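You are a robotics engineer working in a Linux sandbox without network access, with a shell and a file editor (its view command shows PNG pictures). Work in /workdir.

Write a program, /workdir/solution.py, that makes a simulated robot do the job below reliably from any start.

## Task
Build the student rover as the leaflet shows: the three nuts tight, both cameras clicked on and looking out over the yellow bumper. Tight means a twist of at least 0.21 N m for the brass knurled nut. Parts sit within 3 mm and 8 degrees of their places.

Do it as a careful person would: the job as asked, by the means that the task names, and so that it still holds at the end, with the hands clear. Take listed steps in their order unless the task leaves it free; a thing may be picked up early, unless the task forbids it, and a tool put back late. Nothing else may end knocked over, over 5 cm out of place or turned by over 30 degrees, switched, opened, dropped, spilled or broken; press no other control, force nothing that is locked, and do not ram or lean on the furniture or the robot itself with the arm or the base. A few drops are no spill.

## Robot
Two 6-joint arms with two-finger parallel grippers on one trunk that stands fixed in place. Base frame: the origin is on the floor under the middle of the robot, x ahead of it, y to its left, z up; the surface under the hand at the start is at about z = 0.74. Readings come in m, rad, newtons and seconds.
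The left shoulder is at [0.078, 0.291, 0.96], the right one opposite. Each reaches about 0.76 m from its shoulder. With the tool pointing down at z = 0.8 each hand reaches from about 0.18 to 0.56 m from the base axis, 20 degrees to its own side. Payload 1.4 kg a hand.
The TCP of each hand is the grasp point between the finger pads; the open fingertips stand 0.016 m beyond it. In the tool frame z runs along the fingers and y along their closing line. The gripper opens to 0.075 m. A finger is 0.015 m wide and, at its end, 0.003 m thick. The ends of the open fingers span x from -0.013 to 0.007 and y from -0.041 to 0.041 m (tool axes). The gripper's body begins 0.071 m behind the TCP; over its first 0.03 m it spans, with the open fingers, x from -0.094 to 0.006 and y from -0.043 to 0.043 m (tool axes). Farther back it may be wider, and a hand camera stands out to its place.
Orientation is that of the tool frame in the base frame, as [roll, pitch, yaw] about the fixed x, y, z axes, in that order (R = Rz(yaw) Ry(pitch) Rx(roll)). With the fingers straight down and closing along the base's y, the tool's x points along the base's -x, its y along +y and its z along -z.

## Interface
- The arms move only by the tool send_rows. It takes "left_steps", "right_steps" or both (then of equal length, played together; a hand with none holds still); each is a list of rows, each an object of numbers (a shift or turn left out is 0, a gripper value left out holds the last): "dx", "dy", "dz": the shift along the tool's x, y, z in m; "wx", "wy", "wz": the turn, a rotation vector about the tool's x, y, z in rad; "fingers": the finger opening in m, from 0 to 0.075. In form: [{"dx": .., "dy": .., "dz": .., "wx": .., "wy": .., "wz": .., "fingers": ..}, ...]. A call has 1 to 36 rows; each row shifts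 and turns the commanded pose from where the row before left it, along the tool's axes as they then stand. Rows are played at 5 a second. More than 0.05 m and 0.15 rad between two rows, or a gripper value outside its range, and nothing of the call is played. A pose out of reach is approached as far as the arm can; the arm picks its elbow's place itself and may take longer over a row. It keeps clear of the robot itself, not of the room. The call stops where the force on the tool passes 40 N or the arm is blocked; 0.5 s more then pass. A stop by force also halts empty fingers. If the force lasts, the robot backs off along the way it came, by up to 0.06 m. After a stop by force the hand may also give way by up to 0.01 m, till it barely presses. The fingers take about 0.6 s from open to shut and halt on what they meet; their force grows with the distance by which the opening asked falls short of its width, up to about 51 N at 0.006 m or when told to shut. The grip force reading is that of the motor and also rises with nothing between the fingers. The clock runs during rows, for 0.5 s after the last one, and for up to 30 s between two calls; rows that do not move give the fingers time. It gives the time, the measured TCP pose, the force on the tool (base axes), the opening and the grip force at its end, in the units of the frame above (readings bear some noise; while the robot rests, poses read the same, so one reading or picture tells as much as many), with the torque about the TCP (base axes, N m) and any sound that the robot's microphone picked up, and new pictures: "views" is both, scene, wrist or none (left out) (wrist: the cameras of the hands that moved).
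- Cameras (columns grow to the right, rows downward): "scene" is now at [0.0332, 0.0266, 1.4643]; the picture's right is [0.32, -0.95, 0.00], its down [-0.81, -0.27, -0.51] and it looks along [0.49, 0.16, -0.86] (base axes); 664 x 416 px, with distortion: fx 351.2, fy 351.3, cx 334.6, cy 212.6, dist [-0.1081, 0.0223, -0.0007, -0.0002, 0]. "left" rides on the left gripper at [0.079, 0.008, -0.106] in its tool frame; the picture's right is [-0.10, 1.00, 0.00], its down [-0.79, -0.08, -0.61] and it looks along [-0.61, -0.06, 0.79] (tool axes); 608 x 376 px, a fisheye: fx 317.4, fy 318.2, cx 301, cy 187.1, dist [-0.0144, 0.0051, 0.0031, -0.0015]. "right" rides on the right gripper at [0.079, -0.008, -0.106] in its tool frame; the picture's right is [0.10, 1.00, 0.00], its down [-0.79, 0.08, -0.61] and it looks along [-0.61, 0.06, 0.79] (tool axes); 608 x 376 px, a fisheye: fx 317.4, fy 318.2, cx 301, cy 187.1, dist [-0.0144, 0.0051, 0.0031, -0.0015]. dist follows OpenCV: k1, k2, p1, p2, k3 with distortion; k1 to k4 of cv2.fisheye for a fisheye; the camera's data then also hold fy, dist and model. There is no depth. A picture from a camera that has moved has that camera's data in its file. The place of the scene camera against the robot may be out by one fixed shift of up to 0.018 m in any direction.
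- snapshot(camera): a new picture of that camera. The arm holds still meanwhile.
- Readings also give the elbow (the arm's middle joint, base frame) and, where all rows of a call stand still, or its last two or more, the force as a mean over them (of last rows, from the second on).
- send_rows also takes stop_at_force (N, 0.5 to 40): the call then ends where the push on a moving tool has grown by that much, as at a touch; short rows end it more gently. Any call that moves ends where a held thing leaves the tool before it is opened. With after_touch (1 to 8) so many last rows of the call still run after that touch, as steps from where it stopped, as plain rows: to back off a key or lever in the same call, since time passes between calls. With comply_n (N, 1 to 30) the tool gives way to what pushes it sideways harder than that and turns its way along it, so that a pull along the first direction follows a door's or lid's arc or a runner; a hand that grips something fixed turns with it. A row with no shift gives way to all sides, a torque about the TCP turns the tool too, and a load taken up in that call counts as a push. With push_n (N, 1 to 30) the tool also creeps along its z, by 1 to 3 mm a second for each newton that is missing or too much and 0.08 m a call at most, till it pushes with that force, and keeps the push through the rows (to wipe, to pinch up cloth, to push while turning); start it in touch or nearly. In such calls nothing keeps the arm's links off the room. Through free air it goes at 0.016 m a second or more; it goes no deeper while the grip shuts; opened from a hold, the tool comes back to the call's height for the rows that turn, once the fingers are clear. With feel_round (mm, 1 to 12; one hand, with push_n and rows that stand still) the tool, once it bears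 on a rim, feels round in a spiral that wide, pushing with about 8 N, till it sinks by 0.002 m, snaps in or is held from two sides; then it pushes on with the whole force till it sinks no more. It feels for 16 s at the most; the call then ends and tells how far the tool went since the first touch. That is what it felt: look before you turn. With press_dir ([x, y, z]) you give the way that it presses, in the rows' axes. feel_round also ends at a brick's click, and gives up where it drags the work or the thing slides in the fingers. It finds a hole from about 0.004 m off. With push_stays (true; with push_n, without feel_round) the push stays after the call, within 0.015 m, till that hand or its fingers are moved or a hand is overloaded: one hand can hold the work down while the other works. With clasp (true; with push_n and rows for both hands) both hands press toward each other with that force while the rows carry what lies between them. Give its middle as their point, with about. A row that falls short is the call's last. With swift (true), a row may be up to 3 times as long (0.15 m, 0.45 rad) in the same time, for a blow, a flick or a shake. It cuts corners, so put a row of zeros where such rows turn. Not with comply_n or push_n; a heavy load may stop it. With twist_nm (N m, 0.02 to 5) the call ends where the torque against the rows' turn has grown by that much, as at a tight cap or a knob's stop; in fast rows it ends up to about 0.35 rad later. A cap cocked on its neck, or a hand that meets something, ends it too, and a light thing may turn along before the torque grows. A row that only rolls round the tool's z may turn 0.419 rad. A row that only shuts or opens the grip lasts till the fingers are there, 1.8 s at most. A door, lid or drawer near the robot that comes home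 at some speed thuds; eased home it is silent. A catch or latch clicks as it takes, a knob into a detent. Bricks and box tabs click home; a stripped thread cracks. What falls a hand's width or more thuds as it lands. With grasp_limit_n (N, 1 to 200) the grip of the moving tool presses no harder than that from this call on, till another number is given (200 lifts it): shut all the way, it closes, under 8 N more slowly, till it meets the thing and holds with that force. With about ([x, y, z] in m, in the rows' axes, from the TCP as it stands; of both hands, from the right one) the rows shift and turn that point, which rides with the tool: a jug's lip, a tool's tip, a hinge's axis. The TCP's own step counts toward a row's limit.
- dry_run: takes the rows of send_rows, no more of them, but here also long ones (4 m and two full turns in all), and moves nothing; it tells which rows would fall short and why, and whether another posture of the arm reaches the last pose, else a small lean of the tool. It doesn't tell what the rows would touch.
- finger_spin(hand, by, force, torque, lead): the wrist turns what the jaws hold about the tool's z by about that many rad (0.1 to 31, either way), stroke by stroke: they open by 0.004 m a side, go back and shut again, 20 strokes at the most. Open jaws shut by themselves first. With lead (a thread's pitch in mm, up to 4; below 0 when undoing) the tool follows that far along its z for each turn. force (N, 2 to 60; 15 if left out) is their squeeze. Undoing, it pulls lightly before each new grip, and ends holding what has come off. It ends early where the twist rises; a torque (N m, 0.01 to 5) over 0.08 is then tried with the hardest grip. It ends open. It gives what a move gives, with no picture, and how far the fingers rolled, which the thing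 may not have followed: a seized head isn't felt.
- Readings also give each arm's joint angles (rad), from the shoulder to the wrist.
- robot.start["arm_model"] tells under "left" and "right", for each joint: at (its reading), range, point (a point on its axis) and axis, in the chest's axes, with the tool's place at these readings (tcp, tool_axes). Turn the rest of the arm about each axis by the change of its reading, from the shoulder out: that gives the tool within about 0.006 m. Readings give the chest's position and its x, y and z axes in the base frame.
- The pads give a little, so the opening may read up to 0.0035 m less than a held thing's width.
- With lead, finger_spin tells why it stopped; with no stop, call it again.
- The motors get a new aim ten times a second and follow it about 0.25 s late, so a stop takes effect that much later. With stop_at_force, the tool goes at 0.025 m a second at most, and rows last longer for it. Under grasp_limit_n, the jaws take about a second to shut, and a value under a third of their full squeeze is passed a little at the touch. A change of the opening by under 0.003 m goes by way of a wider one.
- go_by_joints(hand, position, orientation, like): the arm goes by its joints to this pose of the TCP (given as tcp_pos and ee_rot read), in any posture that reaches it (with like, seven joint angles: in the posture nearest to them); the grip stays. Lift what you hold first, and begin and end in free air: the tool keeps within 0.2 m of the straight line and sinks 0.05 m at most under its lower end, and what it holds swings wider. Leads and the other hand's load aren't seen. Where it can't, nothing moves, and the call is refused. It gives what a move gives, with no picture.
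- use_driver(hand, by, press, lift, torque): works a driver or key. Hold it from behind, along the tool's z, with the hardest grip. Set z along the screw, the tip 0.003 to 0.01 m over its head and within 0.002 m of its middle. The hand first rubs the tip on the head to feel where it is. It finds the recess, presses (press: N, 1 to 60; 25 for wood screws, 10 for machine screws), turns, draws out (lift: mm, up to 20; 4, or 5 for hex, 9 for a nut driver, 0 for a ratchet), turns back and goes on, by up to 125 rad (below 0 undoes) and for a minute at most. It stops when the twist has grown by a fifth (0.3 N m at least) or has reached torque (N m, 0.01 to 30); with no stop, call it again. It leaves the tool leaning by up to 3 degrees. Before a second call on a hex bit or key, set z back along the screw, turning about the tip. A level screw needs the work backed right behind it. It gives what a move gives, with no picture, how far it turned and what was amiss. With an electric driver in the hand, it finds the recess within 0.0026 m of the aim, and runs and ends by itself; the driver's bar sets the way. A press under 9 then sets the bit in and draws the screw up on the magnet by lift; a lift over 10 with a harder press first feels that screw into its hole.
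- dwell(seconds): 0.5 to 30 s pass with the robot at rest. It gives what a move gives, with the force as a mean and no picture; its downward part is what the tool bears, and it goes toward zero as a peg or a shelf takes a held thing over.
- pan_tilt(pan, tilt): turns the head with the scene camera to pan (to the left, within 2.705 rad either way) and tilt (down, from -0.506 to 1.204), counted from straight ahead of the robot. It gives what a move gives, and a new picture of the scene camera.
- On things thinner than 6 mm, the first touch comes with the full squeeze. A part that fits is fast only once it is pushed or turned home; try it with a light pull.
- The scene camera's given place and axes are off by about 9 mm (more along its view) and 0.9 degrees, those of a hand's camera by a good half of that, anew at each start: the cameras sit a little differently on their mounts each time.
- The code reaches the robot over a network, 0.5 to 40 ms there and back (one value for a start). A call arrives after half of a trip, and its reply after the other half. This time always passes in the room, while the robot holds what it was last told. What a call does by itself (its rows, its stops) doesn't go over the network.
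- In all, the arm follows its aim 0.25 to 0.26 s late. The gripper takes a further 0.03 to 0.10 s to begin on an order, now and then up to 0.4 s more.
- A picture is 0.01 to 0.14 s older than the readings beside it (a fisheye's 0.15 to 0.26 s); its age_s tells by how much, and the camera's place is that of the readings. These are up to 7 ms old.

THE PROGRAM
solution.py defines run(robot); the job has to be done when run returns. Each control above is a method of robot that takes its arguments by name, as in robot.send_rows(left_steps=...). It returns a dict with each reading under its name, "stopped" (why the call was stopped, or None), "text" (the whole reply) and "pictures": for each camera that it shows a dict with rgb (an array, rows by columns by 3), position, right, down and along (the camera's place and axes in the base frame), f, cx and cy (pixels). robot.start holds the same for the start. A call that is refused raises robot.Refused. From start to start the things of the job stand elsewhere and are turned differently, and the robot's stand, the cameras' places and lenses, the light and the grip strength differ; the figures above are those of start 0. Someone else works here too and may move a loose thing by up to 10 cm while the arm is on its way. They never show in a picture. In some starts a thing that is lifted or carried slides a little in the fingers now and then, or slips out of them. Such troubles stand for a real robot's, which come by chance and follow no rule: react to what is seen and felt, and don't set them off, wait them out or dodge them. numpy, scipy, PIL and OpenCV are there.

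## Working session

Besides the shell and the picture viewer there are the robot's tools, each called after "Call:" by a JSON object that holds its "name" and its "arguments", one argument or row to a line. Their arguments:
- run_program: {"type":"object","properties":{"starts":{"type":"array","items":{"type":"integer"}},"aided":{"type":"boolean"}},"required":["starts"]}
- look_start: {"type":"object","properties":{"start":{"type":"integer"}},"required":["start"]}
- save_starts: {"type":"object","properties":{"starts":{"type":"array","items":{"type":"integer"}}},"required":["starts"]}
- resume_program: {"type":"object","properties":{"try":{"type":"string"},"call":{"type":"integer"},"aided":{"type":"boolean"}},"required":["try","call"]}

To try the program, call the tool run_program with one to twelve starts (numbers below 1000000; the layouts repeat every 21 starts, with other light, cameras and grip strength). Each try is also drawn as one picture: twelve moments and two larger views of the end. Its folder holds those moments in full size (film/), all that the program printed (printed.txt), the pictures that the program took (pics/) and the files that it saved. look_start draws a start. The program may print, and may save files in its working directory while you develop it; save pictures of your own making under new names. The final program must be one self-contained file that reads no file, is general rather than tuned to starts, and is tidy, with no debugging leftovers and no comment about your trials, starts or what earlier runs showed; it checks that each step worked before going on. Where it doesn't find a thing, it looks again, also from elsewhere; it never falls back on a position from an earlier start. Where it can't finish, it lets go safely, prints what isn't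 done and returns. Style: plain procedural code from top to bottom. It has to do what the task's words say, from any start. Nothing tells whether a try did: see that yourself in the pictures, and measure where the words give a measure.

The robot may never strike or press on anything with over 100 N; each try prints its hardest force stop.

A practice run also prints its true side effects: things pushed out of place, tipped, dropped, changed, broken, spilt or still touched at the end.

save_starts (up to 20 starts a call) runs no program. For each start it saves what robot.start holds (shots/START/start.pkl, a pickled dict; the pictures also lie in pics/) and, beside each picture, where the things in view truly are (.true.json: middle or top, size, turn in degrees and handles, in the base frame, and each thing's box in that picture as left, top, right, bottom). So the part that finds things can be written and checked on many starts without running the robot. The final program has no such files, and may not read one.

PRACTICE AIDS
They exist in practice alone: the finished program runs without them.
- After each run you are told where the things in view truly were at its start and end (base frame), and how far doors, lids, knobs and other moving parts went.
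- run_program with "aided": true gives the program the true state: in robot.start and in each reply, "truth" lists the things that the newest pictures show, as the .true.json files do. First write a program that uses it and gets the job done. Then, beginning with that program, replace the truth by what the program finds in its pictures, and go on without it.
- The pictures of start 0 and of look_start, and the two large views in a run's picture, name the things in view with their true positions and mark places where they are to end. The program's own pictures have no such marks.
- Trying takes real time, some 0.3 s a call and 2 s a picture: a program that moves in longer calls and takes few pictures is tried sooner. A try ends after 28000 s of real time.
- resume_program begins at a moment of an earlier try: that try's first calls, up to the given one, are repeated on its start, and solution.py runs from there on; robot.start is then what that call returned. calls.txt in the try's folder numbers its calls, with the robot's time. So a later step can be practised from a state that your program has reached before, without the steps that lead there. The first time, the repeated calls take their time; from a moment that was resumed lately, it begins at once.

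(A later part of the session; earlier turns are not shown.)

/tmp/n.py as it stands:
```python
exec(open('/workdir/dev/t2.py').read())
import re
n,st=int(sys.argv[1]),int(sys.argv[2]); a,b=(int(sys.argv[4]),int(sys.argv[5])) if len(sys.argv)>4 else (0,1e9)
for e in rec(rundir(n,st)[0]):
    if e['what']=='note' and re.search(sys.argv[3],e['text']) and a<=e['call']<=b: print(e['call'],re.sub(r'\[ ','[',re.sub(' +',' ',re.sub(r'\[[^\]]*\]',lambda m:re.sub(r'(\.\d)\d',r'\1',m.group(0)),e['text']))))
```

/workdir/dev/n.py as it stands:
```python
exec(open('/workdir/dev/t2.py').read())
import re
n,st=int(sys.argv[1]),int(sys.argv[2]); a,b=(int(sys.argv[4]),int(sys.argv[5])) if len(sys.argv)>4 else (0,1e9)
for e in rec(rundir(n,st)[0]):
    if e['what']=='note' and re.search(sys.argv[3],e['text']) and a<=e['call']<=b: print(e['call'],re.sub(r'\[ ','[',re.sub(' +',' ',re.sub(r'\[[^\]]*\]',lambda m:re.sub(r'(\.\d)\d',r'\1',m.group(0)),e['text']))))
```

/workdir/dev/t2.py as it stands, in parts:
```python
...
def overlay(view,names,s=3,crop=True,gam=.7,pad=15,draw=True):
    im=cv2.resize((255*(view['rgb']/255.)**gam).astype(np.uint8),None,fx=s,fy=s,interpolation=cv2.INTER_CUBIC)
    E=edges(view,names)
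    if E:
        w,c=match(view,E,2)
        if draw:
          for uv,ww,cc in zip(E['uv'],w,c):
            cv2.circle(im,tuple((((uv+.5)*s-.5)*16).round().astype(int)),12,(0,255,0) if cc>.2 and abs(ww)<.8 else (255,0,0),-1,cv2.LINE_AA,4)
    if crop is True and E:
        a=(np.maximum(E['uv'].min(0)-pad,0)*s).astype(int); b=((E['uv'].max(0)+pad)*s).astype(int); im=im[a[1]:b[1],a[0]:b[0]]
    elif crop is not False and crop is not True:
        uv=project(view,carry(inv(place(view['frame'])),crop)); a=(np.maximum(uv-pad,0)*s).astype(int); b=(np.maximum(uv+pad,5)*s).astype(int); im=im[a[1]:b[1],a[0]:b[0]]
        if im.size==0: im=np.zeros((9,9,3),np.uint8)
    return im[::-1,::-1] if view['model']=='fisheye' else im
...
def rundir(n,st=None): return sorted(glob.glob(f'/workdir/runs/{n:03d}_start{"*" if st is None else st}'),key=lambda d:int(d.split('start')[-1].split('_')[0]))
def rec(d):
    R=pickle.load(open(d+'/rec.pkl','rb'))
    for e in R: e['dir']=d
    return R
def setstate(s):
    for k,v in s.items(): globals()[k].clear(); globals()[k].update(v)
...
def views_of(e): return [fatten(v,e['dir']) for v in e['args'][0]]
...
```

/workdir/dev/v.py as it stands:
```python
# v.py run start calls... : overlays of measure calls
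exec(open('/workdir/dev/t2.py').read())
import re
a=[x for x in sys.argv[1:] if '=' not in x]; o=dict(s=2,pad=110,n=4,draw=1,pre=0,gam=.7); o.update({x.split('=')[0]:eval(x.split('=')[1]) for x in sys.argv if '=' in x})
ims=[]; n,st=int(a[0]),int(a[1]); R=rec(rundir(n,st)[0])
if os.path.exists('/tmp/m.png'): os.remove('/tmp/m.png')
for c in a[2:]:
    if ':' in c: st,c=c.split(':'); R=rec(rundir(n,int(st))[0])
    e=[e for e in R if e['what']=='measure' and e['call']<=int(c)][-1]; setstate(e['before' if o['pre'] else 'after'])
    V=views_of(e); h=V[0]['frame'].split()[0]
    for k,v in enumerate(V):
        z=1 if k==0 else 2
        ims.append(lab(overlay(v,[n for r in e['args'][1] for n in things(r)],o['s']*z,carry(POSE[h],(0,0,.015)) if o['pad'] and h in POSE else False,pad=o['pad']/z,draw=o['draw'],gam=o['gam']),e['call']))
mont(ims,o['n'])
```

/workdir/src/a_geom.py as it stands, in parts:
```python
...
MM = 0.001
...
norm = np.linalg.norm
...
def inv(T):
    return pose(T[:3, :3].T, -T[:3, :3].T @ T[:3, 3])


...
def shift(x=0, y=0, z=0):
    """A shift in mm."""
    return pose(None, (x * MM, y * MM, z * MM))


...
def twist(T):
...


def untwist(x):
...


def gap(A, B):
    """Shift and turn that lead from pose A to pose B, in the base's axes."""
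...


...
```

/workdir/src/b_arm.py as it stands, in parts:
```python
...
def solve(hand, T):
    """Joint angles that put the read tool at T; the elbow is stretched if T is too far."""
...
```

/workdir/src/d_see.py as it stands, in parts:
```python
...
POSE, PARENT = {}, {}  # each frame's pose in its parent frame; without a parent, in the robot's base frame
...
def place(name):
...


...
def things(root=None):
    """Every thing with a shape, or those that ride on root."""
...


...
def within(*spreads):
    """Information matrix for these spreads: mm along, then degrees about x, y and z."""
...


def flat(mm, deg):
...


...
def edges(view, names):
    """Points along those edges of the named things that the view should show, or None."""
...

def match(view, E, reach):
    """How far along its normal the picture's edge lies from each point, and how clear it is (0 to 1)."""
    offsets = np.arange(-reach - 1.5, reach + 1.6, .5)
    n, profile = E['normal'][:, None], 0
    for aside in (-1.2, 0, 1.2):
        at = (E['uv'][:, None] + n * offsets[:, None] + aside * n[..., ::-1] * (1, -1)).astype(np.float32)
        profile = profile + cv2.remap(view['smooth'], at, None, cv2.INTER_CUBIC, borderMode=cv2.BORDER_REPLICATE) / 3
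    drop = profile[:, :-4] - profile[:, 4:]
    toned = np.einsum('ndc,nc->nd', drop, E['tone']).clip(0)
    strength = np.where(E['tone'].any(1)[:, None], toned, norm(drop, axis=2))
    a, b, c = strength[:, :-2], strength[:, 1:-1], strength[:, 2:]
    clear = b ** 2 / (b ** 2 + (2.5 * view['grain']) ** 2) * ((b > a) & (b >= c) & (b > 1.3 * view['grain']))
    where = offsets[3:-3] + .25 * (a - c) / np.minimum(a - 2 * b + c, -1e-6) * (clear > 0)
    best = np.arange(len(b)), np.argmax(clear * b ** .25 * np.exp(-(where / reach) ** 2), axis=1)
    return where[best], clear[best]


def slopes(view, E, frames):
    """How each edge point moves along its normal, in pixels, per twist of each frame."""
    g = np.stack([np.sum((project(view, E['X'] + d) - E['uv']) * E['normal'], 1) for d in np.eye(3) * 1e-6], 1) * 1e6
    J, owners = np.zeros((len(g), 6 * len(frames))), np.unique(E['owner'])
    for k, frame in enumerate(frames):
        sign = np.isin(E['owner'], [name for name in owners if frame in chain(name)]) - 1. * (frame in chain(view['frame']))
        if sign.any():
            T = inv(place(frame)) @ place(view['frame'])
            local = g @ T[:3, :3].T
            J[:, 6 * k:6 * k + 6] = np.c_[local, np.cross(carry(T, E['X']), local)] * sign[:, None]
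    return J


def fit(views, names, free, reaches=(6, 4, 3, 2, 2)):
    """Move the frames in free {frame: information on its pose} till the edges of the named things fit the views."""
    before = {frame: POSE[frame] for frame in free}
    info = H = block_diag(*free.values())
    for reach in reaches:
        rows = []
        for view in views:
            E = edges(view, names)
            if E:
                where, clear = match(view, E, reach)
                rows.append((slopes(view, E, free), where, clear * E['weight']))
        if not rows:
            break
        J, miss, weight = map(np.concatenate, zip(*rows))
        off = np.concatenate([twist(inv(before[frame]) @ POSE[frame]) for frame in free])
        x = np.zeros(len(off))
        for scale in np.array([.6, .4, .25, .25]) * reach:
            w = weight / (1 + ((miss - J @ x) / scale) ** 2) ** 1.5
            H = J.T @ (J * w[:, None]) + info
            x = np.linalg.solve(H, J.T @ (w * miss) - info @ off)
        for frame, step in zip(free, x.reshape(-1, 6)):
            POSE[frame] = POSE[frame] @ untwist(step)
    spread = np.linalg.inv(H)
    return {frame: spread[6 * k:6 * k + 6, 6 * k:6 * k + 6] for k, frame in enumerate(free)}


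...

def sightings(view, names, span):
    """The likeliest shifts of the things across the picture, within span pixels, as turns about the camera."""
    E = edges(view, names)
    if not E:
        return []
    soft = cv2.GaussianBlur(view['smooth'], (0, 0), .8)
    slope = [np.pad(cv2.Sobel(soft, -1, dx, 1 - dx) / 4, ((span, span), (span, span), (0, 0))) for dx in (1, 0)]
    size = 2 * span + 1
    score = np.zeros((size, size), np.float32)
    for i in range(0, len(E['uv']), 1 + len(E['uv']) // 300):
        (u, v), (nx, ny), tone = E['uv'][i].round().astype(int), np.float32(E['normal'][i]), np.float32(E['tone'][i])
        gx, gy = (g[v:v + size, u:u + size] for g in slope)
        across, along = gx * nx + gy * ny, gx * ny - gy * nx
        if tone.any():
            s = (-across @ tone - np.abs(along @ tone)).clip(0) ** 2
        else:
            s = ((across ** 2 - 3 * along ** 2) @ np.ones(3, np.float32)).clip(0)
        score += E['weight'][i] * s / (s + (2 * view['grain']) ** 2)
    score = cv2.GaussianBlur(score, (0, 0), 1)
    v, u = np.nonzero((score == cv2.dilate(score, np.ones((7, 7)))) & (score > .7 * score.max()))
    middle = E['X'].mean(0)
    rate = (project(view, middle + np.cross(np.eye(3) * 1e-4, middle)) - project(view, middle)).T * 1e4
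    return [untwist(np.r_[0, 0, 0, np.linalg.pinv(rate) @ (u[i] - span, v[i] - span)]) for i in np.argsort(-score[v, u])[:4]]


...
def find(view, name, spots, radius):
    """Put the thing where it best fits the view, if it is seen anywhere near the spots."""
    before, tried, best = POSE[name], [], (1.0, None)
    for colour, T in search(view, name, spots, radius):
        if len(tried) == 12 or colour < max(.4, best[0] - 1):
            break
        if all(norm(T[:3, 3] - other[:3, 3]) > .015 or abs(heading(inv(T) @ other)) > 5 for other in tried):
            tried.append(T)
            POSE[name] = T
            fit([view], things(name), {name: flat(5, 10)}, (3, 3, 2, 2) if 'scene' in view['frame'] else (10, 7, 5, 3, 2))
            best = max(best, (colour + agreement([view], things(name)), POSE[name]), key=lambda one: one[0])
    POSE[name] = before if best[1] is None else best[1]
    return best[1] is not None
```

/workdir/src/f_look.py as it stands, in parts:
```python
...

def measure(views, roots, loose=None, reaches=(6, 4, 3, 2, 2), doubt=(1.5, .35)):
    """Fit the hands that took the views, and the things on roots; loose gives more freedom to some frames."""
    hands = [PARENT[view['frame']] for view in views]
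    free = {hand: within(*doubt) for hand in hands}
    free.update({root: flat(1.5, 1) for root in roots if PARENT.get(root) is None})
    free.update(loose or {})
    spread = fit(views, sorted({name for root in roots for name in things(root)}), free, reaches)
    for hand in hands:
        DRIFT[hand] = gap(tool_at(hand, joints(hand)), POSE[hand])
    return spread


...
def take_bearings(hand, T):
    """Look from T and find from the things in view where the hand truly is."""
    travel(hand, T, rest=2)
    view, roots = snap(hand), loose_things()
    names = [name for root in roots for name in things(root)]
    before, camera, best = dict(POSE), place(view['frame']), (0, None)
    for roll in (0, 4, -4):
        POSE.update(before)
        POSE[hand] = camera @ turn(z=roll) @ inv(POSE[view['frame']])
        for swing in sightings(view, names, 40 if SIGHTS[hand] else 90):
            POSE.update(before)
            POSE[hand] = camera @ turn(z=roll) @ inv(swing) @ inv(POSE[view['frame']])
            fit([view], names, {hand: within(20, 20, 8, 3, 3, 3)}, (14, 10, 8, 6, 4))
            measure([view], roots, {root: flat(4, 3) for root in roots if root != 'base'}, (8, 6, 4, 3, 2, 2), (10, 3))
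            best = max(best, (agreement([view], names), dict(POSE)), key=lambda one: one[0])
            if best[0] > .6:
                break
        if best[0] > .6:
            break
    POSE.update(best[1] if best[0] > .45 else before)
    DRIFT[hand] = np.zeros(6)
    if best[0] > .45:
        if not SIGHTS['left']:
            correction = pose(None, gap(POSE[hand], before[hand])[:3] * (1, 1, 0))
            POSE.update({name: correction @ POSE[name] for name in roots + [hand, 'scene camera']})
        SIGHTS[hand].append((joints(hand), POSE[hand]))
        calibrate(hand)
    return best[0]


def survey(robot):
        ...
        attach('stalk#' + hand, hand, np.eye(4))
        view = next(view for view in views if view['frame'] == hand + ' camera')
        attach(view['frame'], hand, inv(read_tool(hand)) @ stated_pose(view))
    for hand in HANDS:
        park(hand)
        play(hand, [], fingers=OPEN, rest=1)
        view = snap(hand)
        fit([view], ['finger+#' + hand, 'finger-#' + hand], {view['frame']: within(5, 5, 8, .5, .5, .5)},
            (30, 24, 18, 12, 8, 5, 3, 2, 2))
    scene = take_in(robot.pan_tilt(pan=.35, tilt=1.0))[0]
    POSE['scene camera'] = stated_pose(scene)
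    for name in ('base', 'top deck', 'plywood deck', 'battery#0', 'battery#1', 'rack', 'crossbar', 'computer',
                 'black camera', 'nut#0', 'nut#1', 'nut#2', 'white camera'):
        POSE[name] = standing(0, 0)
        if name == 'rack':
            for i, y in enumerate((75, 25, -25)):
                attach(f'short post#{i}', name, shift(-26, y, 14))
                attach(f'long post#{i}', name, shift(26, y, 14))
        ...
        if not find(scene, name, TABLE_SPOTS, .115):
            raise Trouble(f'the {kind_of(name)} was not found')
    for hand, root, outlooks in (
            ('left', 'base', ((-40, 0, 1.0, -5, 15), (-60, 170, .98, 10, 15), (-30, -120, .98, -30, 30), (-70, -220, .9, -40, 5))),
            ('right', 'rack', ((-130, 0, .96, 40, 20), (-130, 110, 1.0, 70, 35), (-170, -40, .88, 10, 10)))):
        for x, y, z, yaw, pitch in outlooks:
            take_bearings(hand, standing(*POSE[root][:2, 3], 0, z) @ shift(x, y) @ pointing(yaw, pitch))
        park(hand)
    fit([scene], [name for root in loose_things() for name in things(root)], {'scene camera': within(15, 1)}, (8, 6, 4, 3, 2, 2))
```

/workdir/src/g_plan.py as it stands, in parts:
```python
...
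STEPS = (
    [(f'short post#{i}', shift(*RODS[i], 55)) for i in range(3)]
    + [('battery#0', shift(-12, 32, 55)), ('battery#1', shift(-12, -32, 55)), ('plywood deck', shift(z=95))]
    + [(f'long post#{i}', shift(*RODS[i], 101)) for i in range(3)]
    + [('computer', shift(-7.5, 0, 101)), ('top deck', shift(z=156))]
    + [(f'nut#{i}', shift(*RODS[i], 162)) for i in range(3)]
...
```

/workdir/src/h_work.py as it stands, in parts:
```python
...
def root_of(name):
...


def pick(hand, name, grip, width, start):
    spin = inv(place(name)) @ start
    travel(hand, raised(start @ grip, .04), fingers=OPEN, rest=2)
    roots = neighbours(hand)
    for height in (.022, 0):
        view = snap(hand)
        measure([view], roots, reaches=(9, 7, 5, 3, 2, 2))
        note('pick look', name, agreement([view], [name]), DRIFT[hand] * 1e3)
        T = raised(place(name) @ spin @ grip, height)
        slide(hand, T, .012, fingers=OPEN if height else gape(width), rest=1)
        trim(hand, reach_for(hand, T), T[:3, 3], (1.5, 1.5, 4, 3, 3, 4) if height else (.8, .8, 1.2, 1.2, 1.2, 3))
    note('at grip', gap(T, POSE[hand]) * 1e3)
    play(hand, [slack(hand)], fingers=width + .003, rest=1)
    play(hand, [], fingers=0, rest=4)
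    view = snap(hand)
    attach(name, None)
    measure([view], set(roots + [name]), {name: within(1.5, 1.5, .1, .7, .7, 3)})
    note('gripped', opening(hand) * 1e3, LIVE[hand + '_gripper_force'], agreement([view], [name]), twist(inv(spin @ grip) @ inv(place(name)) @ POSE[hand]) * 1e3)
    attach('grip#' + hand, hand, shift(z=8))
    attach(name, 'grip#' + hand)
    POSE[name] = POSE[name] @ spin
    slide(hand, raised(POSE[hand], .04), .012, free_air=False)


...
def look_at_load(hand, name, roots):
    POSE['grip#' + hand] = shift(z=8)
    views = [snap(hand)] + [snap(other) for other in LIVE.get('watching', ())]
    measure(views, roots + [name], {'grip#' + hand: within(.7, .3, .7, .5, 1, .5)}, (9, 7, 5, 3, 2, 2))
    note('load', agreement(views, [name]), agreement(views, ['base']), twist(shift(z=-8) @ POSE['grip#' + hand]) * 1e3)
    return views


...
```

View /tmp/m.png

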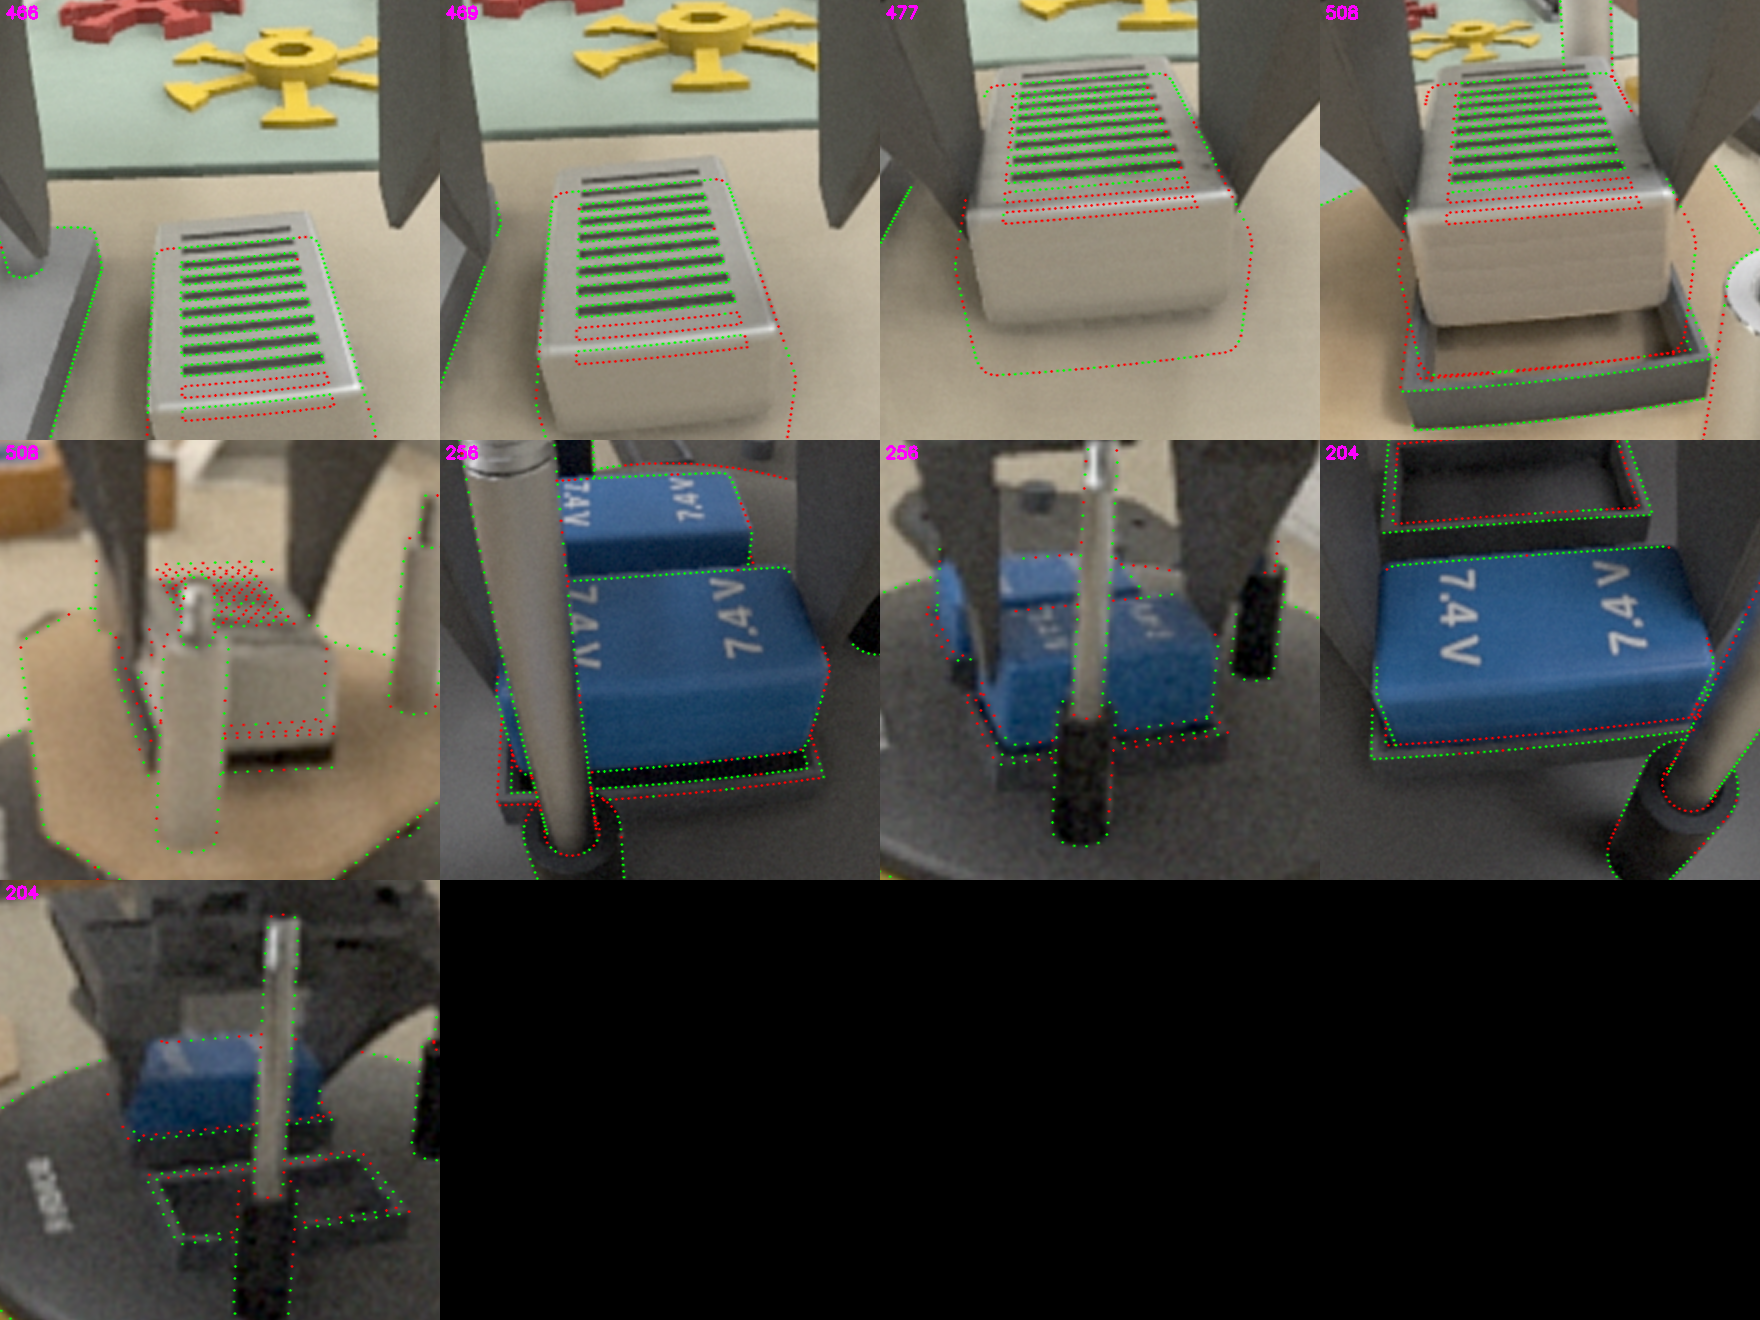

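```bash
cd /workdir; python3 dev/v.py 11 6 256 pad=0 s=1.5 draw=0 n=1 gam=.5; cp /tmp/m.png /tmp/a.png; python3 dev/v.py 11 6 256 pad=0 s=3 n=1 gam=.5; python3 -c "
import cv2,numpy as np
a=cv2.imread('/tmp/a.png')[:564,:912]; b=cv2.imread('/tmp/m.png')[:1128,:1824]
a=cv2.resize(a,None,fx=2,fy=2,interpolation=cv2.INTER_CUBIC)
cv2.imwrite('/tmp/m.png',np.hstack([a[200:,500:1400],b[200:,500:1400]]))"; python3 dev/n.py 11 6 'load|hover|ENG|grip' 215 256
```

```text
222 at grip [-0.1 0.6 0.2 -3.4 3.4 7.0]
225 gripped 65.5 52.9 0.8 [1.0 0.1 -0.3 1.6 -2.1 -1.9]
231 load 0.41 0.53 [0.7 0.1 2.1 -2.3 5.7 0.8]
231 hover 0 [-3.9 -1.7 5.5 -3.7 19.1 -0.8] [2.3 -11.1 20.2 -40.4 -7.8 1.3]
236 load 0.37 0.56 [0.8 0.2 1.8 -7.2 8.2 4.0]
236 hover 1 [1.0 -0.0 4.1 -3.8 -2.2 -3.9] [-1.9 -8.0 9.2 -9.7 -3.1 -6.1]
242 load 0.42 0.55 [1.4 0.3 2.2 -1.0 10.5 -4.0]
242 hover 2 [2.0 -0.7 4.6 -8.9 -14.4 10.4] [-2.0 1.7 -5.3 5.6 -5.9 8.1]
247 load 0.38 0.56 [0.8 0.1 1.9 -6.8 7.2 4.2 ]
247 hover 3 [1.9 0.1 6.2 -6.2 -8.5 -8.4] [-3.5 -1.2 6.5 -5.9 -4.0 -12.4]
253 load 0.34 0.56 [0.9 0.2 1.0 -5.5 6.2 4.7]
253 hover 4 [2.0 -0.1 5.8 -7.7 -8.6 -1.9] [-3.5 -1.7 5.6 -5.3 -5.6 -5.8]
256 load 0.42 0.56 [1.5 0.2 2.1 -1.5 12.3 -2.5]
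256 ENGAGE battery#1 0 [0.9 -0.5 1.2 -10.9 -6.5 5.6]
```

View /tmp/m.png

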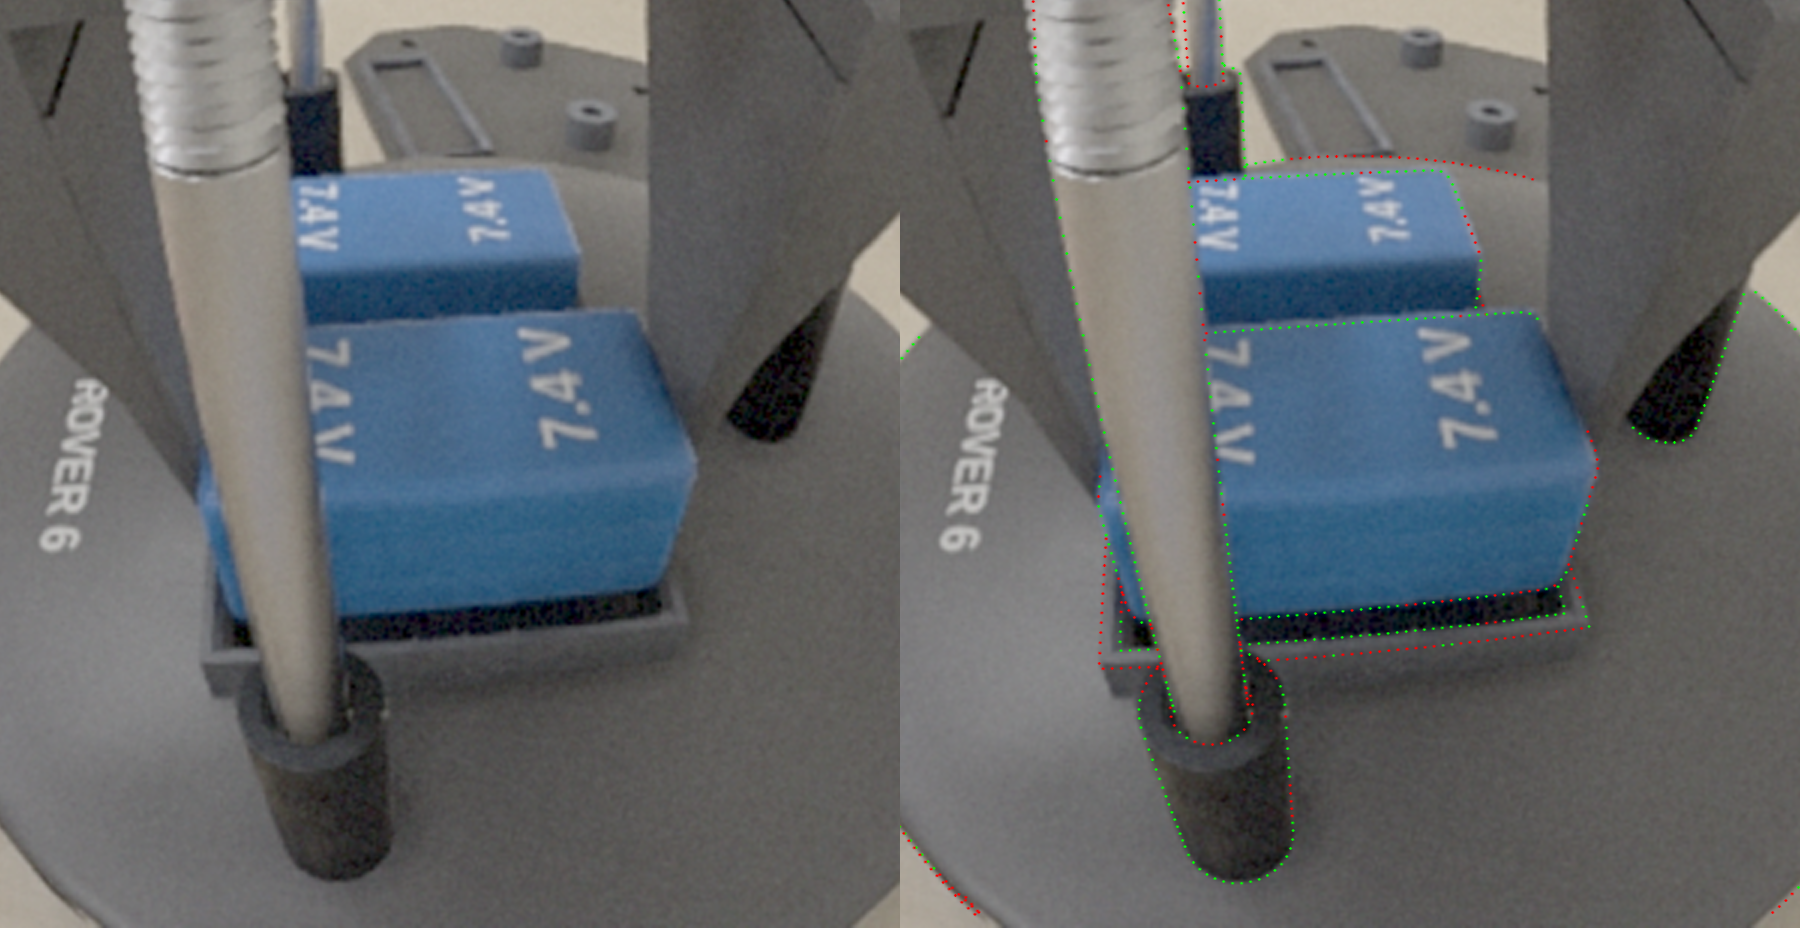

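```bash
cd /workdir; python3 - <<'E'
import re
s=open('src/d_see.py').read()
a=s.index('def match(view'); b=s.index('def slopes(')
s=s[:a]+'''def match(view, E, reach):
    """Where along each point's normal the picture has edges of the right tone, and how clear they are (0 to 1)."""
    offsets = np.arange(-reach - 3, reach + 3.1, .5)
    n, profile = E['normal'][:, None], 0
    for aside in (-1, 0, 1):
        at = (E['uv'][:, None] + n * offsets[:, None] + aside * n[..., ::-1] * (1, -1)).astype(np.float32)
        profile = profile + cv2.remap(view['smooth'], at, None, cv2.INTER_CUBIC, borderMode=cv2.BORDER_REPLICATE) / 3
    own = profile[:, :-4] - profile[:, 4:]
    drop, count = own.copy(), np.ones((len(own), 1, 1), np.float32)
    for step in (1, -1):
        joined = (norm(np.roll(E['uv'], step, 0) - E['uv'], axis=1) < 4) & (norm(np.roll(n, step, 0) - n, axis=2)[:, 0] < .7)
        drop[joined] += np.roll(own, step, 0)[joined]
        count[joined] += 1
    drop /= count
    contrast = norm(drop, axis=2)
    strength = np.where(E['tone'].any(1)[:, None], np.einsum('ndc,nc->nd', drop, E['tone']).clip(0), contrast)
    a, b, c = strength[:, :-2], strength[:, 1:-1], strength[:, 2:]
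    peak = (b > a) & (b >= c) & (b > view['grain']) & (b > .25 * cv2.dilate(contrast, np.ones((1, 11)))[:, 1:-1])
    clear = peak * (.75 * b ** 2 / (b ** 2 + (2 * view['grain']) ** 2) + .25 * b / (b + 25))
    where = offsets[3:-3] + .25 * peak * (a - c) / np.minimum(a - 2 * b + c, -1e-6)
    best = np.argsort(-clear, axis=1)[:, :2 + int(reach / 5)]
    return np.take_along_axis(where, best, 1), np.take_along_axis(clear, best, 1)


'''+s[b:]
a=s.index('def fit(views'); b=s.index('def sightings(')
s=s[:a]+'''def fit(views, names, free, guesses=40, centres=None):
    """Move the frames in free {frame: information on its pose} till the edges of the named things fit the views.

    Many guesses are tried at first, so that no edge is taken for its neighbour. Returns the frames' covariance.
    """
    centres = {**{frame: POSE[frame] for frame in free}, **(centres or {})}
    info = block_diag(*free.values())
    H, scatter = info[None], np.linalg.cholesky(np.linalg.inv(info))
    for stage, count in enumerate((guesses, guesses // 4, 1, 1)):
        seen = [(view, E) for view, E in ((view, edges(view, names)) for view in views) if E]
        if not seen or not count:
            continue
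        J = np.vstack([slopes(view, E, free) for view, E in seen])
        blur = np.concatenate([np.hypot(.55, .15 * MM * view['f'] / norm(E['X'], axis=1)) for view, E in seen])
        weight = np.concatenate([E['weight'] for _, E in seen]) * .27 / blur
        off = np.concatenate([twist(inv(centres[frame]) @ POSE[frame]) for frame in free])
        x = np.random.default_rng(stage).normal(size=(count, len(off))) @ scatter.T
        x *= np.linspace(0, 1, count)[:, None] ** .5 * (.4 if stage else 1.7)
        reach = int(np.clip(np.percentile(np.abs(x @ J.T), 97) + 3, 3, 36))
        where, clear = map(np.vstack, zip(*(match(view, E, reach) for view, E in seen)))
        for width in (max(4, reach / 4), 3, 2, 1.5, 1, 1) if count > 1 else (1.5, 1, 1):
            miss = np.float32(where - (x @ J.T)[..., None])
            near = np.float32(clear) * np.exp(-.5 * (miss / np.float32(width * blur[:, None])).clip(-9, 9) ** 2)
            miss, near = np.take_along_axis(miss, near.argmax(2)[..., None], 2)[..., 0], near.max(2)
            score = near @ weight - .5 * np.sum((x + off) @ info * (x + off), 1)
            w = near * weight / (width * blur ** 2)
            H = (J.T * w[:, None]) @ J + info
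            x = x + np.linalg.solve(H, ((w * miss) @ J - (x + off) @ info)[..., None])[..., 0]
        for frame, step in zip(free, x[score.argmax()].reshape(-1, 6)):
            POSE[frame] = POSE[frame] @ untwist(step)
    return np.linalg.inv(H[0])


def agreement(views, names):
    """The share of the things' edges that the views confirm."""
    confirmed, expected = 0, 3
    for view in views:
        E = edges(view, names)
        if E:
            where, clear = match(view, E, 2)
            blur = np.hypot(.8, .25 * MM * view['f'] / norm(E['X'], axis=1))
            confirmed += E['weight'] @ (clear * np.exp(-.5 * (where / blur[:, None]) ** 2)).max(1)
            expected += E['weight'].sum()
    return confirmed / expected


'''+s[b:]
s=s.replace("{name: flat(5, 10)}, (3, 3, 2, 2) if 'scene' in view['frame'] else (10, 7, 5, 3, 2))","{name: flat(4, 5)}, 20)").replace('len(tried) == 12','len(tried) == 8')
open('src/d_see.py','w').write(s)
s=open('src/f_look.py').read()
s=s.replace("loose=None, reaches=(6, 4, 3, 2, 2), doubt","loose=None, guesses=40, doubt").replace("free, reaches)","free, guesses)")
s=s.replace("{hand: within(20, 20, 8, 3, 3, 3)}, (14, 10, 8, 6, 4))","{hand: within(12, 12, 6, 2, 2, 2)}, 12)").replace("(8, 6, 4, 3, 2, 2), (10, 3))","12, (4, 1))")
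s=s.replace(""",
            (30, 24, 18, 12, 8, 5, 3, 2, 2))""",", 100)").replace("within(15, 1)}, (8, 6, 4, 3, 2, 2))","within(10, .7)})")
s=s.replace("""    if best[0] > .45:
        if not""","""    if best[0] > .45:
        for root in roots:
            fit([view], things(root), {root: flat(4, 3)})
        if not""")
open('src/f_look.py','w').write(s)
s=open('src/h_work.py').read()
s=s.replace("measure([view], roots, reaches=(9, 7, 5, 3, 2, 2))","measure([view], roots)\n        fit([view], things(root_of(name)), {root_of(name): flat(6, 4)})\n        measure([view], roots, guesses=0)").replace(", (9, 7, 5, 3, 2, 2))",")")
open('src/h_work.py','w').write(s)
s=open('dev/t2.py').read()
s=s.replace("w,c=match(view,E,2)\n","w,c=match(view,E,2); k=(c*np.exp(-w**2/2)).argmax(1); w,c=w[range(len(k)),k],c[range(len(k)),k]\n")
open('dev/t2.py','w').write(s)
E
cat > /tmp/t.py <<'E'
exec(open('dev/t2.py').read())
R=rec(rundir(11,3)[0])
for c in (466,469):
    e=[e for e in R if e['what']=='measure' and e['call']==c][0]; setstate(e['after']); V=views_of(e); T=POSE['computer']; t0=time.time()
    fit(V,['computer'],{'computer':flat(6,4)}); print(gap(T,POSE['computer'])*U,agreement(V,['computer']),time.time()-t0)
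for st,name,cs in ((6,'battery#1',(231,236,242,247,253,256)),(3,'battery#1',(250,262,265)),(3,'battery#0',(193,196)),(6,'battery#0',(204,207))):
  R=rec(rundir(11,st)[0]); seat=dict(STEPS)[name]
  for c in cs:
    e=[e for e in R if e['what']=='measure' and e['call']<=c][-1]; V=views_of(e); out=[]
    for vs in (V[:1],V):
        setstate(e['before']); t0=time.time(); measure(vs,*e['args'][1:3]); out+=[twist(inv(place('base')@seat)@place(name))[:3]*1e3,twist(shift(z=-8)@POSE['grip#left'])[:3]*1e3,round(agreement(vs,[name]),2),round(agreement(vs,['base']),2)]
    print(st,c,*out,round(time.time()-t0,2))
E
python3 /tmp/t.py
```

```text
[ 0.66 -6.46  0.    0.    0.   -0.08] 0.7026350357481198 0.07743239402770996
[ 0.24 -0.   -0.   -0.    0.   -0.57] 0.6258260225219494 0.08179163932800293
6 231 [-3.79 -0.28 17.54] [0.75 0.13 0.82] 0.18 0.54 [-3.95  0.02 16.17] [0.73 0.17 2.19] 0.26 0.52 0.19
6 236 [ 1.16  2.15 16.45] [0.4  0.3  0.17] 0.15 0.55 [ 0.97  1.84 14.49] [0.92 0.36 1.99] 0.23 0.54 0.2
6 242 [ 2.04  1.95 17.57] [ 0.6   0.37 -0.02] 0.13 0.53 [ 1.87  1.73 15.66] [1.11 0.42 1.8 ] 0.23 0.53 0.18
6 247 [ 2.    2.51 18.86] [0.28 0.26 0.01] 0.13 0.53 [ 1.89  2.13 16.66] [0.95 0.27 2.09] 0.24 0.54 0.19
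6 253 [ 2.07  2.06 17.51] [0.53 0.34 0.04] 0.13 0.54 [ 1.88  1.88 15.6 ] [1.   0.39 1.87] 0.22 0.54 0.2
6 256 [ 0.92  2.42 14.26] [ 0.35  0.27 -0.12] 0.13 0.55 [ 0.9   2.22 13.68] [0.59 0.26 0.39] 0.14 0.55 0.18
3 250 [ 0.24  1.61 15.57] [0.   0.27 0.77] 0.25 0.61 [ 0.26  1.56 15.62] [0.03 0.25 0.73] 0.28 0.58 0.16
3 262 [-0.03 -0.46  0.76] [-0.09  0.3   0.67] 0.17 0.59 [ 0.07 -0.54  0.82] [-0.03  0.18  0.62] 0.18 0.56 0.16
3 265 [-0.04 -0.19  0.55] [-0.19  0.37  0.8 ] 0.22 0.61 [ 0.01 -0.28  0.58] [-0.16  0.29  0.78] 0.21 0.58 0.16
3 193 [-0.54  0.45  0.91] [ 0.15 -0.1   0.13] 0.24 0.64 [-0.49  0.27  0.77] [ 0.03 -0.04  0.3 ] 0.26 0.57 0.16
3 196 [-0.61  0.42  0.91] [ 0.08 -0.13  0.19] 0.23 0.61 [-0.6   0.41  0.9 ] [ 0.07 -0.12  0.2 ] 0.26 0.57 0.16
6 204 [-0.22 -0.2  -0.38] [-0.61  0.08  0.79] 0.25 0.58 [-0.22 -0.27 -0.44] [-0.65  0.09  0.85] 0.28 0.58 0.16
6 207 [-0.22 -0.25 -0.35] [-0.66  0.06  0.73] 0.26 0.58 [-0.2  -0.2  -0.29] [-0.62  0.08  0.65] 0.28 0.57 0.16
```

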